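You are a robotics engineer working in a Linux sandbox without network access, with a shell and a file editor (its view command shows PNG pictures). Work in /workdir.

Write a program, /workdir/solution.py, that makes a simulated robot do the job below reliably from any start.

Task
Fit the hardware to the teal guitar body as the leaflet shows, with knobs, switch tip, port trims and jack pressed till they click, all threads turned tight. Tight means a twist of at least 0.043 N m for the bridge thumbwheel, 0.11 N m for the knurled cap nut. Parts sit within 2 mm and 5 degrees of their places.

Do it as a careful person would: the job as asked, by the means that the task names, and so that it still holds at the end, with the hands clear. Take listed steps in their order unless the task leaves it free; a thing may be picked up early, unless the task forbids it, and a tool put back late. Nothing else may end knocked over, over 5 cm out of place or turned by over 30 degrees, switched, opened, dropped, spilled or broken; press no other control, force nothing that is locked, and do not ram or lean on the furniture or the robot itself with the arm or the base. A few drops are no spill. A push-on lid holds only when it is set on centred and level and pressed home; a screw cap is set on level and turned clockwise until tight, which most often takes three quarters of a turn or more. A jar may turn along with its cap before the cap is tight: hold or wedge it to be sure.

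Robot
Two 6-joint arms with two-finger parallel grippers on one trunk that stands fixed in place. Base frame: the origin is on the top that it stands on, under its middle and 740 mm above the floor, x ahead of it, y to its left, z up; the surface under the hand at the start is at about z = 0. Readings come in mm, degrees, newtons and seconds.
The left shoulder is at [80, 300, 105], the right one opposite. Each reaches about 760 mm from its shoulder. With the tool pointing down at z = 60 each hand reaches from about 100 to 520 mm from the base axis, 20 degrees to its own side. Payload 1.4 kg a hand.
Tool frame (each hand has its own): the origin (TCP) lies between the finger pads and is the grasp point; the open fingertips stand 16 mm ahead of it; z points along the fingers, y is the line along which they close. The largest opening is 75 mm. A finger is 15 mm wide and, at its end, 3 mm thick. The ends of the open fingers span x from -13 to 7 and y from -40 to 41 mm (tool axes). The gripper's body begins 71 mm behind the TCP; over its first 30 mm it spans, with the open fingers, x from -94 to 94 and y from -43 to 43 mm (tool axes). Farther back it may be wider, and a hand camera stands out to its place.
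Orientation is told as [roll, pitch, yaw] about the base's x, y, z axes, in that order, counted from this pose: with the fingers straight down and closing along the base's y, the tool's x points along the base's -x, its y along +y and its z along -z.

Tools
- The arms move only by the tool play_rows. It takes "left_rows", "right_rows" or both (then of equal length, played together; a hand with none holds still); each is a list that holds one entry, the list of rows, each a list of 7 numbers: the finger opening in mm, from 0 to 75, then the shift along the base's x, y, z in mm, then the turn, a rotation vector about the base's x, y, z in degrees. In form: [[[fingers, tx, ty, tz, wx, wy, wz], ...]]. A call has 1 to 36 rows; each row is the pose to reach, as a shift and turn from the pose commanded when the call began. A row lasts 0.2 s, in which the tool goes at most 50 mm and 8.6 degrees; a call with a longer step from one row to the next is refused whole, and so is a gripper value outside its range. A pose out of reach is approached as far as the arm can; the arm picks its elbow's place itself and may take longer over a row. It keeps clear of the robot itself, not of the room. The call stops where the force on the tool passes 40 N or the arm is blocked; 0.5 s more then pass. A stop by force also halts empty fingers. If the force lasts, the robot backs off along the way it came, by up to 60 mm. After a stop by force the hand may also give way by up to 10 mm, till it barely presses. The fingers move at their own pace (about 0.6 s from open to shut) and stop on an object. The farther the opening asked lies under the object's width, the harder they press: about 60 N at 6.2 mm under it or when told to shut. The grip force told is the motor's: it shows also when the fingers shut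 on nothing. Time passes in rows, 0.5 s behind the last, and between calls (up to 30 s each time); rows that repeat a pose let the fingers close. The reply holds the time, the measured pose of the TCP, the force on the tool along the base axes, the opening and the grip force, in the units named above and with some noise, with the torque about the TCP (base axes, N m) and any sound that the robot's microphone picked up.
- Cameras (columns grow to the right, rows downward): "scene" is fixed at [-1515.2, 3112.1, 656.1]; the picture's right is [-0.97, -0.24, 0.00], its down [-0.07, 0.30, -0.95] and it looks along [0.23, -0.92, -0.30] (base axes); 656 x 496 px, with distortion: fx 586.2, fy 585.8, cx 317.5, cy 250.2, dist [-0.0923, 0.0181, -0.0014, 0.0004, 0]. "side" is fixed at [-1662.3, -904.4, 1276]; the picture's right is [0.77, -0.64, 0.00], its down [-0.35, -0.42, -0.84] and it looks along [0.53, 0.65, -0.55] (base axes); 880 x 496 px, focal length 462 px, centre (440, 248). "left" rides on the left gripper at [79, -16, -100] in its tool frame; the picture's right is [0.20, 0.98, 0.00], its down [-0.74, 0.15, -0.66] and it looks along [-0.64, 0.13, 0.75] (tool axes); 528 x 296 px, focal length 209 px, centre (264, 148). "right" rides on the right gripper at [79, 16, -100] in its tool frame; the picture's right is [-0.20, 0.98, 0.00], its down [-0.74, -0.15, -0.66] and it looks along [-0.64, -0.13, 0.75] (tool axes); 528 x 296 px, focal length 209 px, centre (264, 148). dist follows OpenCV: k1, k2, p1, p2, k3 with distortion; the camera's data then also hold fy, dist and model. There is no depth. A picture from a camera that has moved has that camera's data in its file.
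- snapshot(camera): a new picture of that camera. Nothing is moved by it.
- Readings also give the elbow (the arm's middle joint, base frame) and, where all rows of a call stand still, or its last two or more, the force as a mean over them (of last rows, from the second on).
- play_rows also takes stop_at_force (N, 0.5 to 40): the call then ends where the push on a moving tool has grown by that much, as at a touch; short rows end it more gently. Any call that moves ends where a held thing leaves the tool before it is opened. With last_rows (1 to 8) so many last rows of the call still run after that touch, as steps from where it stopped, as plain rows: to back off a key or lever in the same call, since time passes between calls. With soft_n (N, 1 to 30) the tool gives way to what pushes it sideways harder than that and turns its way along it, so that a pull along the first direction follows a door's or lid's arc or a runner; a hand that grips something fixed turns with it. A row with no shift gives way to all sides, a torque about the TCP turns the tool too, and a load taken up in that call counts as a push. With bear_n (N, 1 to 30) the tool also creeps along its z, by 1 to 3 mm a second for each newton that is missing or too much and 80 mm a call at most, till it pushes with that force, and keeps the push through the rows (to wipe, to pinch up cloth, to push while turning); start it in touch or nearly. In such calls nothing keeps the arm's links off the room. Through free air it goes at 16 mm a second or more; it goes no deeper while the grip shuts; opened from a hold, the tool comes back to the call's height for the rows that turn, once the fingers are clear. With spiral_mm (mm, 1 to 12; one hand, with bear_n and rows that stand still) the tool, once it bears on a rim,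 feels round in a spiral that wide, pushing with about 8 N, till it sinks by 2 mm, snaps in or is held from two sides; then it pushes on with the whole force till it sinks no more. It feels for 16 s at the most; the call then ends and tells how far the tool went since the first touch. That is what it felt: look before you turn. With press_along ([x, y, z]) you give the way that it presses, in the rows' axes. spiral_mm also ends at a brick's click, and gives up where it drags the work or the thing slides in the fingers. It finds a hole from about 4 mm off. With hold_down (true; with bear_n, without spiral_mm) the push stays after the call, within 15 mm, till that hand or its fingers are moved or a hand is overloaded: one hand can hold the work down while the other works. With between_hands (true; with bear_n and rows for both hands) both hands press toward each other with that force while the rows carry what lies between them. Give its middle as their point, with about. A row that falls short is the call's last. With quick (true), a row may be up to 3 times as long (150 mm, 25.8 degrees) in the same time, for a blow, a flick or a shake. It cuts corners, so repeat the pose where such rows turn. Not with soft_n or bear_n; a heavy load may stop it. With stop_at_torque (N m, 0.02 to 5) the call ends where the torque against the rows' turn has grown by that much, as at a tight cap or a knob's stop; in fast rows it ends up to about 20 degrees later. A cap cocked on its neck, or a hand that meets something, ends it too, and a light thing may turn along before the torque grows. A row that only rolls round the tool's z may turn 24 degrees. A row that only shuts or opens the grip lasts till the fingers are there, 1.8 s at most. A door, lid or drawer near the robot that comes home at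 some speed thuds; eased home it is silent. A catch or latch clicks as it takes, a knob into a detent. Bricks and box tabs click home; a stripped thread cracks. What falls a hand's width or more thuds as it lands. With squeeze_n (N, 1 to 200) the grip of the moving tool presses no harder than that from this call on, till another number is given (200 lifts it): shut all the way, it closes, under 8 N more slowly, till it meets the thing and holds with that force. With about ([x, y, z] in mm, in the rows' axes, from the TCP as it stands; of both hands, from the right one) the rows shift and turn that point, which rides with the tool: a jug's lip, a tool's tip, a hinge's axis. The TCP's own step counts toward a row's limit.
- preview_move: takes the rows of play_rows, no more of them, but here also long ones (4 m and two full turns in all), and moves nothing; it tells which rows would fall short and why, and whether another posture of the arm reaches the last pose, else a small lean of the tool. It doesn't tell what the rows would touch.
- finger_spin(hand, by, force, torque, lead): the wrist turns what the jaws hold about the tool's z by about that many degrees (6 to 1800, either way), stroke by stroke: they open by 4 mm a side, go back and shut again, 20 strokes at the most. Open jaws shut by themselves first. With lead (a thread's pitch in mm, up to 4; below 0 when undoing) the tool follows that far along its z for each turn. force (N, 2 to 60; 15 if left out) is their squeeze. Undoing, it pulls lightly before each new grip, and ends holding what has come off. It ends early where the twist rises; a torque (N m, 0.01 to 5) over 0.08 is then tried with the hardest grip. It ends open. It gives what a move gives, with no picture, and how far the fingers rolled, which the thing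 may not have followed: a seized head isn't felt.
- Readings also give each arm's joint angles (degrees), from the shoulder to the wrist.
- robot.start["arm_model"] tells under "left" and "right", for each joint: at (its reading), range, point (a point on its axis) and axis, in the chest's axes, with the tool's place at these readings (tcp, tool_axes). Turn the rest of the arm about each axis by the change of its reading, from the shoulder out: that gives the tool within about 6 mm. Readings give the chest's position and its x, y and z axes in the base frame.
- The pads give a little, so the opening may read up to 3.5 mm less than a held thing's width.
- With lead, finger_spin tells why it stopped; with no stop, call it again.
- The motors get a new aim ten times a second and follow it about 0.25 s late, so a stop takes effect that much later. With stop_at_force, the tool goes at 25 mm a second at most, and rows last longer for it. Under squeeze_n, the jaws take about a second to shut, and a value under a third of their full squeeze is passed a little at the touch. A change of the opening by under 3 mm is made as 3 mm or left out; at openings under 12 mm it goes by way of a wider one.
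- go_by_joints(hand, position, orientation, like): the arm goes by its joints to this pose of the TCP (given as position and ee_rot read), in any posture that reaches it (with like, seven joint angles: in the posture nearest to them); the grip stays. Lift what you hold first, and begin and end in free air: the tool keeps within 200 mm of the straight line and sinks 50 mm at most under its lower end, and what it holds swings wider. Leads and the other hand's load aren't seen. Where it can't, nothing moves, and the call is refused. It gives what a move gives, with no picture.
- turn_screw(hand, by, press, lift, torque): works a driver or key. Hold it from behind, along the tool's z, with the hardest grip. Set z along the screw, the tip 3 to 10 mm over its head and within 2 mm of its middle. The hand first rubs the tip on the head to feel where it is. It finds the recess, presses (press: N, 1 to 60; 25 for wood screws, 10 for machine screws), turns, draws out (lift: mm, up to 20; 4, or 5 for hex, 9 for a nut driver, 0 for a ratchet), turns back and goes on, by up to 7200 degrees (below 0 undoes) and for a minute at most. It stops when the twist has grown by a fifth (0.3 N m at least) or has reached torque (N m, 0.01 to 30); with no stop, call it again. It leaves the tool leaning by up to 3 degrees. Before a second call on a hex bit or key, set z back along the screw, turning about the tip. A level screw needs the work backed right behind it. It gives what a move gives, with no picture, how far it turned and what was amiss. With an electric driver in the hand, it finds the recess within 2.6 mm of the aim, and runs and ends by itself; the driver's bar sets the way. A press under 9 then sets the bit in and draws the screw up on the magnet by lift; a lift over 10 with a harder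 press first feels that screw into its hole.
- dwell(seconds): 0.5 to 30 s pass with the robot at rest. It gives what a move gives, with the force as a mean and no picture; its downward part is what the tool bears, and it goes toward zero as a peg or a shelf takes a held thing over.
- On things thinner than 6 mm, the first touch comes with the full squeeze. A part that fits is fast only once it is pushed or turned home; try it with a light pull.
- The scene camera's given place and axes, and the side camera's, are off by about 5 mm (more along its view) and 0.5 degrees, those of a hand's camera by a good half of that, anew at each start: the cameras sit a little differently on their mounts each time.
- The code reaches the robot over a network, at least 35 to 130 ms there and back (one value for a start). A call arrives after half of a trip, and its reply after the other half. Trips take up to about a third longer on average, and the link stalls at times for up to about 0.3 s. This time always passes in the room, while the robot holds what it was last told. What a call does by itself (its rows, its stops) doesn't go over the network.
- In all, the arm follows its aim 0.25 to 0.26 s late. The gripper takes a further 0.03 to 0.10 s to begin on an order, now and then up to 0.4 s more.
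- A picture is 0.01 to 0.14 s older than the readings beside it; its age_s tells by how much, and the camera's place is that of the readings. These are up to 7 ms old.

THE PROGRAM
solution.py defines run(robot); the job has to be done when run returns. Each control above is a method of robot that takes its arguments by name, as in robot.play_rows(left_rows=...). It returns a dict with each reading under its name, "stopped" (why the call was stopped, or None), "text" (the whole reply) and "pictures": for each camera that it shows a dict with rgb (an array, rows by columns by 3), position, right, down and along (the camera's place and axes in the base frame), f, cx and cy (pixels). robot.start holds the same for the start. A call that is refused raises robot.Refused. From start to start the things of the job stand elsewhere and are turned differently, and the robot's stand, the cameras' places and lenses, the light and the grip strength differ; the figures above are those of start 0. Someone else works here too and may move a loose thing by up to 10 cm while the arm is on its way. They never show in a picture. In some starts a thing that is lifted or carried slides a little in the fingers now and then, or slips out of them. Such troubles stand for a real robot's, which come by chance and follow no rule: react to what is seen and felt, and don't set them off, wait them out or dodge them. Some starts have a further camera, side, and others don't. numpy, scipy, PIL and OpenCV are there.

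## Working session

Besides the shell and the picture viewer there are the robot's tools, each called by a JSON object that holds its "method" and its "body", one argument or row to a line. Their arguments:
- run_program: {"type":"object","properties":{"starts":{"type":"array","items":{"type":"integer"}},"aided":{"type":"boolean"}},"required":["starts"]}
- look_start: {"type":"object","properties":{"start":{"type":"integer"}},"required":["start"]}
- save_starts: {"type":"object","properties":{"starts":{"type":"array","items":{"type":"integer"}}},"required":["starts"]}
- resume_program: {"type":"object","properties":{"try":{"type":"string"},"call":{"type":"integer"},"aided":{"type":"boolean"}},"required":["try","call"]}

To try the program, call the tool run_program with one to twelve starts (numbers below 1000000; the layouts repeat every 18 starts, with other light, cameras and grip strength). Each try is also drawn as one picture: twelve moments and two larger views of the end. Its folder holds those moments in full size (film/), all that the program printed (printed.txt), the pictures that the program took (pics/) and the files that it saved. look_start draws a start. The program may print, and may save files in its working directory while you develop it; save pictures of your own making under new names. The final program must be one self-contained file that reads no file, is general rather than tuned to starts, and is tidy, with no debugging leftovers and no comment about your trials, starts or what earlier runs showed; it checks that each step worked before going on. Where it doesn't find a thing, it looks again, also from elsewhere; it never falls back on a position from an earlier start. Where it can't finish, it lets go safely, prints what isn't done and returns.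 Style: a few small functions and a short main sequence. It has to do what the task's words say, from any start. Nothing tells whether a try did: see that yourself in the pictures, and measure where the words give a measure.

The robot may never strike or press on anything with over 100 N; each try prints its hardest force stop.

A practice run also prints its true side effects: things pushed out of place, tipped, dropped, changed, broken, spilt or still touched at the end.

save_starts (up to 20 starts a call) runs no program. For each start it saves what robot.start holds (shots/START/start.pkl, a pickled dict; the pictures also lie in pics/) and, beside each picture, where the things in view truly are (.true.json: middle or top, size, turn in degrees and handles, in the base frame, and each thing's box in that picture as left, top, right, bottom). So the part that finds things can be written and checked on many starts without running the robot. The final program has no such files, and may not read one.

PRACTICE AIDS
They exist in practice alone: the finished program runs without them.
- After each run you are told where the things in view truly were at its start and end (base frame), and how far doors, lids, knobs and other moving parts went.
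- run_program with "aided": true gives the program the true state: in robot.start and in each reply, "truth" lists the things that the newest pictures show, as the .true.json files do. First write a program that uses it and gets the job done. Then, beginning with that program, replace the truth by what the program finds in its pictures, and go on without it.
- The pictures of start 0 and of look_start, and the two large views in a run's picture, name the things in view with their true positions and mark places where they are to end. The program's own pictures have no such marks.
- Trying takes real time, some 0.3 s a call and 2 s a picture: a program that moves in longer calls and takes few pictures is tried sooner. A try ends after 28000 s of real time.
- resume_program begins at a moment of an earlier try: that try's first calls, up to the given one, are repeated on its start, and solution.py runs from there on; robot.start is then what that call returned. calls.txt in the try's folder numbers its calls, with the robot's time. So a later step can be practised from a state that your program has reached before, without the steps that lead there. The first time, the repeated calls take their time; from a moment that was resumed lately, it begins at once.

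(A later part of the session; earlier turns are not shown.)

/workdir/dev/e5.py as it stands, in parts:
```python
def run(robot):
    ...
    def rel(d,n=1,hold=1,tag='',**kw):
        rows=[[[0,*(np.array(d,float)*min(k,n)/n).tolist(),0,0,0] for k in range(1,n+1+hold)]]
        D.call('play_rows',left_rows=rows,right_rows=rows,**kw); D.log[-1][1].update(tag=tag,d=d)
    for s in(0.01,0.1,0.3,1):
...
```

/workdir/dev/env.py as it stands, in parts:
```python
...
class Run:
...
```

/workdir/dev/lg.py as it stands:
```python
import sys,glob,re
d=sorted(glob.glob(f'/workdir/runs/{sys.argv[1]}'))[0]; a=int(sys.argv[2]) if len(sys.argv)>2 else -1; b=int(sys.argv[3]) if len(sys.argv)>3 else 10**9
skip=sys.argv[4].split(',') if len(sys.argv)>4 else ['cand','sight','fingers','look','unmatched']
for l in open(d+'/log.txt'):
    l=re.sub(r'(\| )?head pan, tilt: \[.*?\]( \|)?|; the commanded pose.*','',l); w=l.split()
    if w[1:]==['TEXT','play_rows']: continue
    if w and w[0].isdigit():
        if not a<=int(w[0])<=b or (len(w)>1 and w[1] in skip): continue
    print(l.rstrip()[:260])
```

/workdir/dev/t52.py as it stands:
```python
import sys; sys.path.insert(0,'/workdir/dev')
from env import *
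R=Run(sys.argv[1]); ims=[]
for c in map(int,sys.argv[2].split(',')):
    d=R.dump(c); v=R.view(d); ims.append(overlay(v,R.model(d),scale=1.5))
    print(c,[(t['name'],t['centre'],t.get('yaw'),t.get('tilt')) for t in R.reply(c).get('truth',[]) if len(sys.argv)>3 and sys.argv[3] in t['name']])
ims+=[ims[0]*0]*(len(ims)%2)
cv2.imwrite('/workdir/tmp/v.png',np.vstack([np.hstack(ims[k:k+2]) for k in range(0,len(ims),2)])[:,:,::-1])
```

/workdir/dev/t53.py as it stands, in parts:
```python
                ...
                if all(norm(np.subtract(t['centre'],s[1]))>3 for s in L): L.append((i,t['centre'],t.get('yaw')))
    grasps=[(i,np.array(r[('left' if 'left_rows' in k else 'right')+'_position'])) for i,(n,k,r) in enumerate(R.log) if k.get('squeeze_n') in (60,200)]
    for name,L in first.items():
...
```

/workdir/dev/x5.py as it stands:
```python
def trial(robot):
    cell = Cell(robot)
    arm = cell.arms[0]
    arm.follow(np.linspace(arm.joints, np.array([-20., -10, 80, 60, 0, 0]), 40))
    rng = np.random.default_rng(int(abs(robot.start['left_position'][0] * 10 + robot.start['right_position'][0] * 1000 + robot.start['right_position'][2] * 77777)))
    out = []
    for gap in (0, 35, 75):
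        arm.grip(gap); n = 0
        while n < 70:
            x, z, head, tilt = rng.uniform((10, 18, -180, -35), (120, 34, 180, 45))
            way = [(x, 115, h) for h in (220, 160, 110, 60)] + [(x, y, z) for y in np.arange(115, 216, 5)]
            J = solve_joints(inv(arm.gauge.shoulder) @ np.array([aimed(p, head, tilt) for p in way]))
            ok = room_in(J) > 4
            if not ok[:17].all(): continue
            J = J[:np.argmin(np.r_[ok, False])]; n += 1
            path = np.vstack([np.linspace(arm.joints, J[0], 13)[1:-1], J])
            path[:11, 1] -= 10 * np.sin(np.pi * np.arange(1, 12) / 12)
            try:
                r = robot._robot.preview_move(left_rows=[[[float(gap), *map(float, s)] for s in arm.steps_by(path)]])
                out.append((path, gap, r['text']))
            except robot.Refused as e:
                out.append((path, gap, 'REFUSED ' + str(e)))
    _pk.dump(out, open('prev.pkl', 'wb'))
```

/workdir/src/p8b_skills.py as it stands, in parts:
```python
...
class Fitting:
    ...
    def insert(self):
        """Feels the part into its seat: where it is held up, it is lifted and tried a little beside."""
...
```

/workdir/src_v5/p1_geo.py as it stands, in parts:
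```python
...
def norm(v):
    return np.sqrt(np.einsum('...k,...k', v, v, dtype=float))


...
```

{"method": "run_program", "body": {
  "starts": [36,54,72],
  "aided": true
}}

```text
start 36: the program ran to its end; ended at 500 s after 257 calls; force stops 0; side effects: none; picture: runs/022_start36/film.png
truly, at the start (base frame, mm): open black pickup middle [153.0, -444.0, 12.0], turned 109.0 degrees; covered silver pickup middle [405.0, -410.0, 12.0], turned 73.0 degrees; pickup ring middle [280.0, -615.0, 4.0], turned 174.0 degrees; pickup ring middle [548.0, -402.0, 4.0], turned -38.0 degrees; silver tailpiece middle [409.0, 131.0, 6.0], turned -75.0 degrees; control panel middle [301.0, 213.0, 18.0], turned 19.0 degrees; black knob middle [402.0, 300.0, 9.0], turned -96.0 degrees; knurled cap nut middle [326.0, -493.0, 27.0], turned -88.0 degrees; knurled cap nut middle [366.0, -492.0, 27.0], turned -88.0 degrees; amber switch tip middle [406.0, -491.0, 29.0], turned -88.0 degrees; large port trim middle [432.0, 372.0, 8.0], turned 90.0 degrees; peg board middle [346.0, -493.0, 13.0], turned -88.0 degrees; teal guitar body middle [358.0, -99.0, 29.0], turned -90.0 degrees; hardware leaflet middle [644.0, -100.0, 133.0], turned -90.0 degrees; lid middle [615.0, -650.0, 88.0], turned -90.0 degrees; biscuit tin middle [615.0, -650.0, 43.0], turned -90.0 degrees
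truly, at the end (base frame, mm): open black pickup middle [153.0, -444.0, 12.0], turned 109.0 degrees; covered silver pickup middle [405.0, -410.0, 12.0], turned 73.0 degrees; pickup ring middle [74.0, 93.0, 8.0], turned 80.0 degrees; silver tailpiece middle [409.0, 131.0, 6.0], turned -75.0 degrees; control panel middle [301.0, 213.0, 18.0], turned 19.0 degrees; black knob middle [402.0, 300.0, 9.0], turned -96.0 degrees; black knob middle [228.0, 298.0, 9.0], turned -124.0 degrees; small port trim middle [296.0, 407.0, 8.0], turned -129.0 degrees; large port trim middle [432.0, 372.0, 8.0], turned 90.0 degrees; peg board middle [346.0, -493.0, 13.0], turned -88.0 degrees
Mishap: the right hand is held up.
Mishap: the left hand is held up.
Mishap: the left hand is held up.
Mishap: the left hand is held up.
Mishap: the left hand is held up.
Mishap: the right arm was stopped: stopped in row 4 (right hand): the held thing left the tool; the commanded pose is now the measured one.
[array([ 58., 172.]), array([233., 298.]), array([565., 183.]), array([408., 299.])]

start 54: the program ran to its end; ended at 425 s after 201 calls; force stops 0; side effects: none; picture: runs/022_start54/film.png
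truly, at the start (base frame, mm): open black pickup middle [153.0, -444.0, 12.0], turned 109.0 degrees; covered silver pickup middle [405.0, -410.0, 12.0], turned 73.0 degrees; pickup ring middle [280.0, -615.0, 4.0], turned 174.0 degrees; pickup ring middle [548.0, -402.0, 4.0], turned -38.0 degrees; gold bridge middle [235.0, 129.0, 6.0], turned -91.0 degrees; silver tailpiece middle [409.0, 131.0, 6.0], turned -75.0 degrees; control panel middle [301.0, 213.0, 18.0], turned 19.0 degrees; black knob middle [402.0, 300.0, 9.0], turned -96.0 degrees; knurled cap nut middle [326.0, -493.0, 27.0], turned -88.0 degrees; knurled cap nut middle [366.0, -492.0, 27.0], turned -88.0 degrees; amber switch tip middle [406.0, -491.0, 29.0], turned -88.0 degrees; jack socket middle [270.0, -361.0, 10.0], turned -105.0 degrees; large port trim middle [432.0, 372.0, 8.0], turned 90.0 degrees; peg board middle [346.0, -493.0, 13.0], turned -88.0 degrees; teal guitar body middle [358.0, -99.0, 29.0], turned -90.0 degrees; hardware leaflet middle [644.0, -100.0, 133.0], turned -90.0 degrees
truly, at the end (base frame, mm): open black pickup middle [153.0, -444.0, 12.0], turned 109.0 degrees; covered silver pickup middle [405.0, -410.0, 12.0], turned 73.0 degrees; pickup ring middle [74.0, 112.0, 4.0], turned -151.0 degrees; pickup ring middle [45.0, 115.0, 9.0], turned -165.0 degrees; gold bridge middle [235.0, 129.0, 6.0], turned -91.0 degrees; silver tailpiece middle [409.0, 131.0, 6.0], turned -75.0 degrees; control panel middle [301.0, 213.0, 18.0], turned 19.0 degrees; black knob middle [49.0, 174.0, 9.0], turned -136.0 degrees; knurled cap nut middle [326.0, -493.0, 27.0], turned -88.0 degrees; knurled cap nut middle [366.0, -492.0, 27.0], turned -88.0 degrees; jack socket middle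 [270.0, -361.0, 10.0], turned -105.0 degrees; large port trim middle [432.0, 372.0, 8.0], turned 90.0 degrees; peg board middle [346.0, -493.0, 13.0], turned -88.0 degrees
Mishap: the right arm was stopped: stopped in row 2 (right hand): the held thing left the tool; the commanded pose is now the measured one.
Mishap: the pickup ring is gone.
Mishap: the right arm was stopped: stopped in row 3 (right hand): the held thing left the tool; the commanded pose is now the measured one.
Mishap: a knob is out of reach.
Mishap: a knob is out of reach.
Mishap: a knob is out of reach.
[array([561., 183.]), array([234., 298.]), array([ 54., 174.]), array([408., 299.])]

start 72: the program ran to its end; ended at 557 s after 265 calls; force stops 0; side effects: none; picture: runs/022_start72/film.png
truly, at the start (base frame, mm): open black pickup middle [153.0, -444.0, 12.0], turned 109.0 degrees; covered silver pickup middle [405.0, -410.0, 12.0], turned 73.0 degrees; pickup ring middle [280.0, -615.0, 4.0], turned 174.0 degrees; pickup ring middle [548.0, -402.0, 4.0], turned -38.0 degrees; gold bridge middle [235.0, 129.0, 6.0], turned -91.0 degrees; silver tailpiece middle [409.0, 131.0, 6.0], turned -75.0 degrees; control panel middle [301.0, 213.0, 18.0], turned 19.0 degrees; black knob middle [402.0, 300.0, 9.0], turned -96.0 degrees; knurled cap nut middle [326.0, -493.0, 27.0], turned -88.0 degrees; knurled cap nut middle [366.0, -492.0, 27.0], turned -88.0 degrees; amber switch tip middle [406.0, -491.0, 29.0], turned -88.0 degrees; jack socket middle [270.0, -361.0, 10.0], turned -105.0 degrees; large port trim middle [432.0, 372.0, 8.0], turned 90.0 degrees; small port trim middle [638.0, 192.0, 8.0], turned -21.0 degrees; peg board middle [346.0, -493.0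, 13.0], turned -88.0 degrees; teal guitar body middle [358.0, -99.0, 29.0], turned -90.0 degrees
truly, at the end (base frame, mm): open black pickup middle [153.0, -444.0, 12.0], turned 109.0 degrees; covered silver pickup middle [405.0, -410.0, 12.0], turned 73.0 degrees; pickup ring middle [69.0, 115.0, 4.0], turned -157.0 degrees; pickup ring middle [52.0, 123.0, 17.0], turned 5.0 degrees; gold bridge middle [235.0, 129.0, 6.0], turned -91.0 degrees; silver tailpiece middle [409.0, 131.0, 6.0], turned -75.0 degrees; control panel middle [301.0, 213.0, 18.0], turned 19.0 degrees; black knob middle [228.0, 298.0, 9.0], turned -124.0 degrees; jack socket middle [270.0, -361.0, 10.0], turned -105.0 degrees; small port trim middle [296.0, 407.0, 8.0], turned -129.0 degrees; large port trim middle [432.0, 372.0, 8.0], turned 90.0 degrees; small port trim middle [638.0, 192.0, 8.0], turned -21.0 degrees; peg board middle [346.0, -493.0, 13.0], turned -88.0 degrees
Mishap: the right arm was stopped: stopped in row 4 (right hand): the held thing left the tool; the commanded pose is now the measured one.
Mishap: the right arm was stopped: stopped in row 2 (right hand): the held thing left the tool; the commanded pose is now the measured one.
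Mishap: the left arm was stopped: stopped in row 4 (left hand): the held thing left the tool; the commanded pose is now the measured one.
Mishap: the pickup ring is not where it was.
Mishap: the pickup ring is not where it was.
[array([ 50., 169.]), array([234., 299.]), array([561., 184.]), array([408., 300.])]
```

```bash
cd /workdir; for s in 54 72 36; do echo == $s; n=$(grep -m1 "CHECKPOINT survey" runs/022_start$s/log.txt | cut -d' ' -f1); python3 dev/lg.py 022_start$s $n $((n+34)) cand,sight,fingers,look,unmatched,new | cut -c1-190; done
```

```text
== 54
86 CHECKPOINT survey real 144 cpu 24
86 PLAN rake right 121.0 True 0.00 [279.8 -614.9] [59.9 154.7 9.00]
90 focus 0.97 453 [-0.49 -0.22 -0.20 -0.04 -0.03 -0.16]
93 at grasp [-0.37 0.46 0.27 -0.03 -0.08 -0.03]
94 gripped 9.00 10 [1.60 -2.20 0.10]
99 load False 0.31 424 [-0.97 0.08 0.05 0.38 0.02 -0.81]
99 SLIP 0.31 0.65 [0.59 -0.20 0.84 -1.28 7.93 1.22]
99 focus 1.00 33 [0.03 0.02 -0.04 0.00 -0.00 -0.01]
102 TEXT play_rows stopped in row 2 (right hand): the held thing left the tool
102 PRINT Mishap: the right arm was stopped: stopped in row 2 (right hand): the held thing left the tool
111 PLAN rake right 153.3 True 14.0 [549.3 -404.0] [62.9 156.0 9.02]
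113 gone pickup ring [549.3 -404.0] 0.23
113 PRINT Mishap: the pickup ring is gone.
== 72
90 CHECKPOINT survey real 155 cpu 24
90 PLAN rake right 120.1 True 0.00 [278.9 -614.1] [57.9 155.5 9.02]
96 focus 0.95 427 [0.57 0.07 -0.49 -0.02 -0.05 -0.00]
97 at grasp [0.69 -0.54 -0.55 -0.11 -0.10 0.01]
98 gripped 8.60 10 [0.40 -0.60 0.10]
103 load False 0.26 396 [-0.57 -0.08 0.05 0.39 0.06 -0.71]
103 SLIP 0.26 0.61 [1.71 -0.27 0.15 -1.26 8.58 1.66]
103 focus 0.89 28 [0.20 0.09 -0.01 -0.00 -0.00 -0.02]
104 TEXT play_rows stopped in row 4 (right hand): the held thing left the tool
104 PRINT Mishap: the right arm was stopped: stopped in row 4 (right hand): the held thing left the tool
113 PLAN rake right 156.4 True 14.0 [548.0 -403.0] [63.7 157.4 9.05]
117 focus 0.98 426 [-0.01 0.37 -0.25 -0.06 -0.02 0.12]
119 at grasp [0.24 -0.43 0.54 -0.10 -0.07 0.08]
120 gripped 8.60 10 [1.10 -1.30 0.30]
== 36
88 CHECKPOINT survey real 148 cpu 23
88 PLAN rake right 126.5 True 0.00 [279.0 -615.4] [53.7 158.4 9.03]
93 focus 0.78 453 [0.33 0.57 -0.29 -0.05 -0.04 0.01]
95 at grasp [0.38 0.12 1.04 -0.13 -0.23 -0.21]
96 gripped 8.80 10 [-1.60 1.80 0.30]
101 load False 0.33 430 [1.28 -0.47 0.03 -0.24 -0.01 1.63]
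101 SLIP 0.33 0.47 [0.04 -0.82 1.10 -1.06 -5.28 1.45]
101 focus 1.00 38 [2.09 -1.41 -0.05 0.00 -0.00 0.01]
103 PRINT Mishap: the right hand is held up.
106 load False 0.15 428 [0.59 0.01 -0.00 -0.18 -0.06 0.68]
108 push 3.30 left 11.4 lag 2.66 [0.00 2.00 2.90]
109 put down [95.9 107.8 3.82] 0.36 [-0.40 0.50 1.60]
122 PLAN rake left 151.8 True 0.00 [95.1 110.5] [38.9 161.7 9.02]
```

```bash
cd /workdir; python3 dev/t52.py 022_start54 99,101 ring; python3 - <<'EOF'
import sys; sys.path.insert(0,'/workdir/dev')
from env import *
for run,a,b in (('022_start54',94,104),('022_start72',98,105),('022_start36',96,106)):
    R=Run(run); print(run)
    for i in range(a,b):
        n,k,r=R.log[i]
        print(i,n,np.round(r['right_position'],1),np.round(r['right_ee_rot']),r['right_ft_force'],r['right_finger_gap'],np.round(k['right_rows'][0][-1],1) if 'right_rows' in k else '',[(t['centre'],t['yaw'],t['tilt']) for t in r.get('truth') or [] if t['name']=='pickup ring' and norm(np.subtract(t['centre'],r['right_position']))<120])
EOF
```

```text
99 [('pickup ring', [58.0, 154.0, 55.0], -163.0, 5), ('pickup ring', [548.0, -402.0, 4.0], -38.0, 0)]
022_start54
94 play_rows [ 275.3 -662.6   23. ] [ 0. -3. -9.] [1.6, -2.2, 0.1] 9.0 [0. 0. 0. 0. 0. 0. 0.] [([279.0, -615.0, 4.0], 174.0, 0)]
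95 play_rows [ 275.9 -662.1   67.3] [ 0. -3. -9.] [-1.6, 3.4, -2.1] 9.0 [ 0.   0.5  0.8 45.1  0.  -0.   0. ] [([280.0, -616.0, 48.0], 174.0, 0)]
96 play_rows [ 440.1 -177.2  137.3] [  6. -11.   3.] [-1.9, -0.2, -0.6] 9.0 [  0.  164.  483.7  67.9   4.9  -8.2  12.6] [([438.0, -136.0, 122.0], -174.0, 11)]
97 play_rows [ 61.  116.8  75.4] [ 4.  3. 15.] [1.8, -0.6, 5.1] 9.0 [   0.  -380.1  294.8  -65.    -4.9   13.7   11.7] [([58.0, 154.0, 55.0], -163.0, 5)]Traceback (most recent call last):
  File "/workdir/dev/t52.py", line 5, in <module>
    d=R.dump(c); v=R.view(d); ims.append(overlay(v,R.model(d),scale=1.5))
  File "/workdir/dev/env.py", line 24, in dump
    def dump(s,call): return [d for d in s.dumps if d['call']==call][-1]
                             ~~~~~~~~~~~~~~~~~~~~~~~~~~~~~~~~~~~~~~~^^^^
IndexError: list index out of range
Traceback (most recent call last):
  File "<stdin>", line 7, in <module>
KeyError: 'right_position'
```

View /workdir/tmp/v.png

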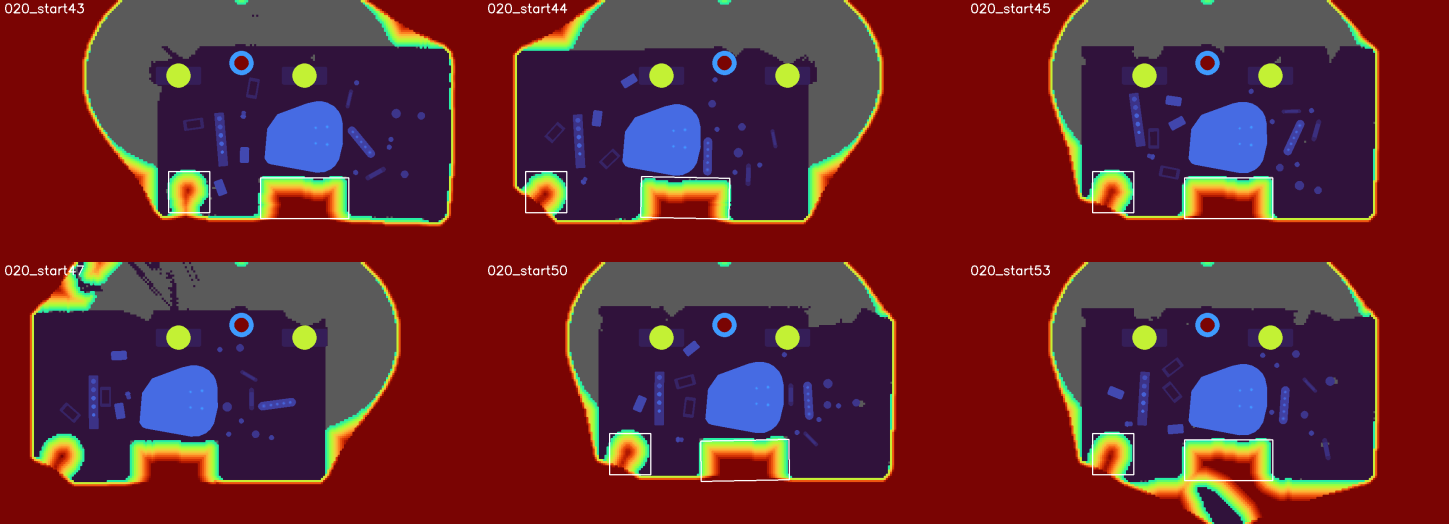

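```bash
cd /workdir; python3 - <<'EOF'
import sys; sys.path.insert(0,'/workdir/dev')
from env import *
for run,a,b in (('022_start54',97,105),('022_start72',101,106),('022_start36',99,106),('022_start36',128,140)):
    R=Run(run); print(run)
    for i in range(a,b):
        n,k,r=R.log[i]; h='left' if 'left_rows' in k else 'right'
        if h+'_position' not in r: continue
        print(i,h,np.round(r[h+'_position'],1),np.round(r[h+'_ee_rot']),r[h+'_ft_force'],r[h+'_finger_gap'],np.round(k[h+'_rows'][0][-1],1)[1:4] if h+'_rows' in k else '',[(t['centre'],t['yaw'],t['tilt']) for t in r.get('truth') or [] if t['name'] in('pickup ring','black knob') and norm(np.subtract(t['centre'],r[h+'_position']))<120])
EOF
python3 dev/t52.py 022_start54 99,100 2>/dev/null || python3 dev/t52.py 022_start54 98,99
```

```text
022_start54
97 right [ 61.  116.8  75.4] [ 4.  3. 15.] [1.8, -0.6, 5.1] 9.0 [-380.1  294.8  -65. ] [([58.0, 154.0, 55.0], -163.0, 5)]
100 right [ 58.7 121.5  48.2] [ 2. -5. 16.] [2.0, -1.1, 3.7] 9.8 [ -3.6   0.7 -25.3] [([57.0, 156.0, 42.0], -163.0, 27), ([50.0, 173.0, 9.0], -135.0, 0)]
101 right [ 56.6 117.5  48.7] [ 2. -4. 16.] [1.0, 2.4, 2.7] 9.4 [-1.6 -4.   2. ] [([54.0, 152.0, 41.0], -162.0, 26), ([50.0, 173.0, 9.0], -135.0, 0)]
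102 right [ 56.4 114.4  49.2] [ 1. -4. 17.] [0.2, -0.6, 0.2] 0.0 [0.3 0.  1.1] [([59.0, 131.0, 15.0], -147.0, 13), ([50.0, 173.0, 9.0], -135.0, 0)]
103 right [ 57.5 114.1  83.6] [ 1. -4. 17.] [0.1, -2.0, -1.7] 0.0 [ 0.5 -0.3 35.2] [([60.0, 131.0, 14.0], -146.0, 13), ([50.0, 173.0, 9.0], -135.0, 0)]
104 right [204.8  19.7 135. ] [-14.  -6.  69.] [0.3, 1.3, 0.1] 12.1 [147.7 -94.2  50. ] []
022_start72
101 right [ 55.7 114.3  76.1] [ 3.  4. 10.] [1.2, -2.7, 3.2] 8.7 [-381.8  289.8  -63. ] [([57.0, 153.0, 55.0], -167.0, 6)]
104 right [ 51.7 116.6  48.6] [ 1. -4. 13.] [0.0, 1.6, 0.7] 0.0 [ -2.5   2.  -25.8] [([68.0, 123.0, 13.0], -168.0, 11), ([50.0, 173.0, 9.0], -135.0, 0)]
105 right [ 52.9 117.5  83.8] [ 2. -4. 13.] [-0.3, 2.5, 0.8] 0.0 [ 0.4 -0.3 35.1] [([68.0, 123.0, 13.0], -169.0, 11), ([50.0, 173.0, 9.0], -135.0, 0)]
022_start36
99 right [ 57.9 121.1  75.4] [ 4.  3. 15.] [1.0, 1.0, 5.4] 9.0 [-385.   295.8  -63.7] [([55.0, 158.0, 55.0], -163.0, 5)]
102 right [ 57.3 124.1  52.3] [ 3.  9. 17.] [-0.3, -0.9, 3.8] 9.8 [  2.2  -1.7 -24. ] [([53.0, 158.0, 44.0], -162.0, 25), ([50.0, 173.0, 9.0], -135.0, 0)]
103 right [ 58.2 123.1  50.7] [ 3.  9. 17.] [0.2, 0.1, 2.8] 9.8 [ 2.8 -4.6 -0.9] [([52.0, 157.0, 43.0], -162.0, 25), ([50.0, 173.0, 9.0], -135.0, 0)]
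104 right [ 59.8 115.7  82.5] [ 1.  9. 17.] [-0.4, -4.8, -2.0] 8.8 [ 0.7 -0.6 35.2] [([52.0, 151.0, 63.0], -161.0, 11), ([50.0, 173.0, 9.0], -135.0, 0)]
105 right [76.1 70.1 68.2] [ -0.  10. -15.] [0.7, 1.7, 0.2] 8.8 [ 16.1 -44.5 -14.3] [([89.0, 107.0, 49.0], 167.0, 11)]
022_start36
128 left [85.3 78.9 22.6] [  1.   3. -13.] [-0.5, 1.4, 0.2] 22.6 [ 0.8 -0.   1.1] [([91.0, 110.0, 4.0], 166.0, 0), ([50.0, 173.0, 9.0], -135.0, 0)]
129 left [85.3 78.9 22.5] [  1.   3. -13.] [0.2, -0.5, 0.6] 8.6 [0. 0. 0.] [([91.0, 109.0, 4.0], 166.0, 0), ([50.0, 173.0, 9.0], -135.0, 0)]
130 left [86.2 79.3 67.2] [  1.   3. -13.] [0.4, -0.3, -0.4] 8.6 [ 0.7  0.  45.2] [([91.0, 109.0, 48.0], 167.0, 0), ([50.0, 173.0, 9.0], -135.0, 0)]
131 left [ 16.9 132.7  65.3] [ -0.  -1. -51.] [1.7, -5.2, 1.3] 8.6 [-75.1  65.9  -0.2] [([41.0, 143.0, 46.0], 129.0, 3), ([50.0, 173.0, 9.0], -135.0, 0)]
134 left [ 17.3 136.2  42.4] [ -1.  -1. -51.] [3.4, -8.0, 4.4] 9.3 [ -4.8  15.  -20.2] [([42.0, 145.0, 31.0], 126.0, 11), ([50.0, 173.0, 9.0], -135.0, 0)]
135 left [ 16.8 138.   41.8] [ -1.   0. -50.] [5.2, -9.9, 4.9] 9.6 [-5.1 11.6  2.7] [([42.0, 146.0, 30.0], 126.0, 11), ([50.0, 173.0, 9.0], -135.0, 0)]
136 left [  3.7 136.2  78. ] [ -4.   3. -47.] [0.6, -6.9, -3.1] 8.8 [ 0.5 -0.2 35.2] [([23.0, 147.0, 53.0], 130.0, 12), ([50.0, 173.0, 9.0], -135.0, 0)]
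137 left [ 84.4 111.8  67.8] [  5.   9. -11.] [-0.5, 1.7, -0.6] 8.6 [ 82.3 -57.9 -16.3] [([87.0, 142.0, 48.0], 169.0, 15), ([50.0, 173.0, 9.0], -135.0, 0)]
139 left [82.9 80.8 27.5] [  4.  -7. -15.] [0.5, -1.2, 0.3] 8.6 [ -1.7 -31.8 -42. ] [([91.0, 110.0, 10.0], 165.0, 0), ([50.0, 173.0, 9.0], -135.0, 0)]
99 []
98 []
99 []
```

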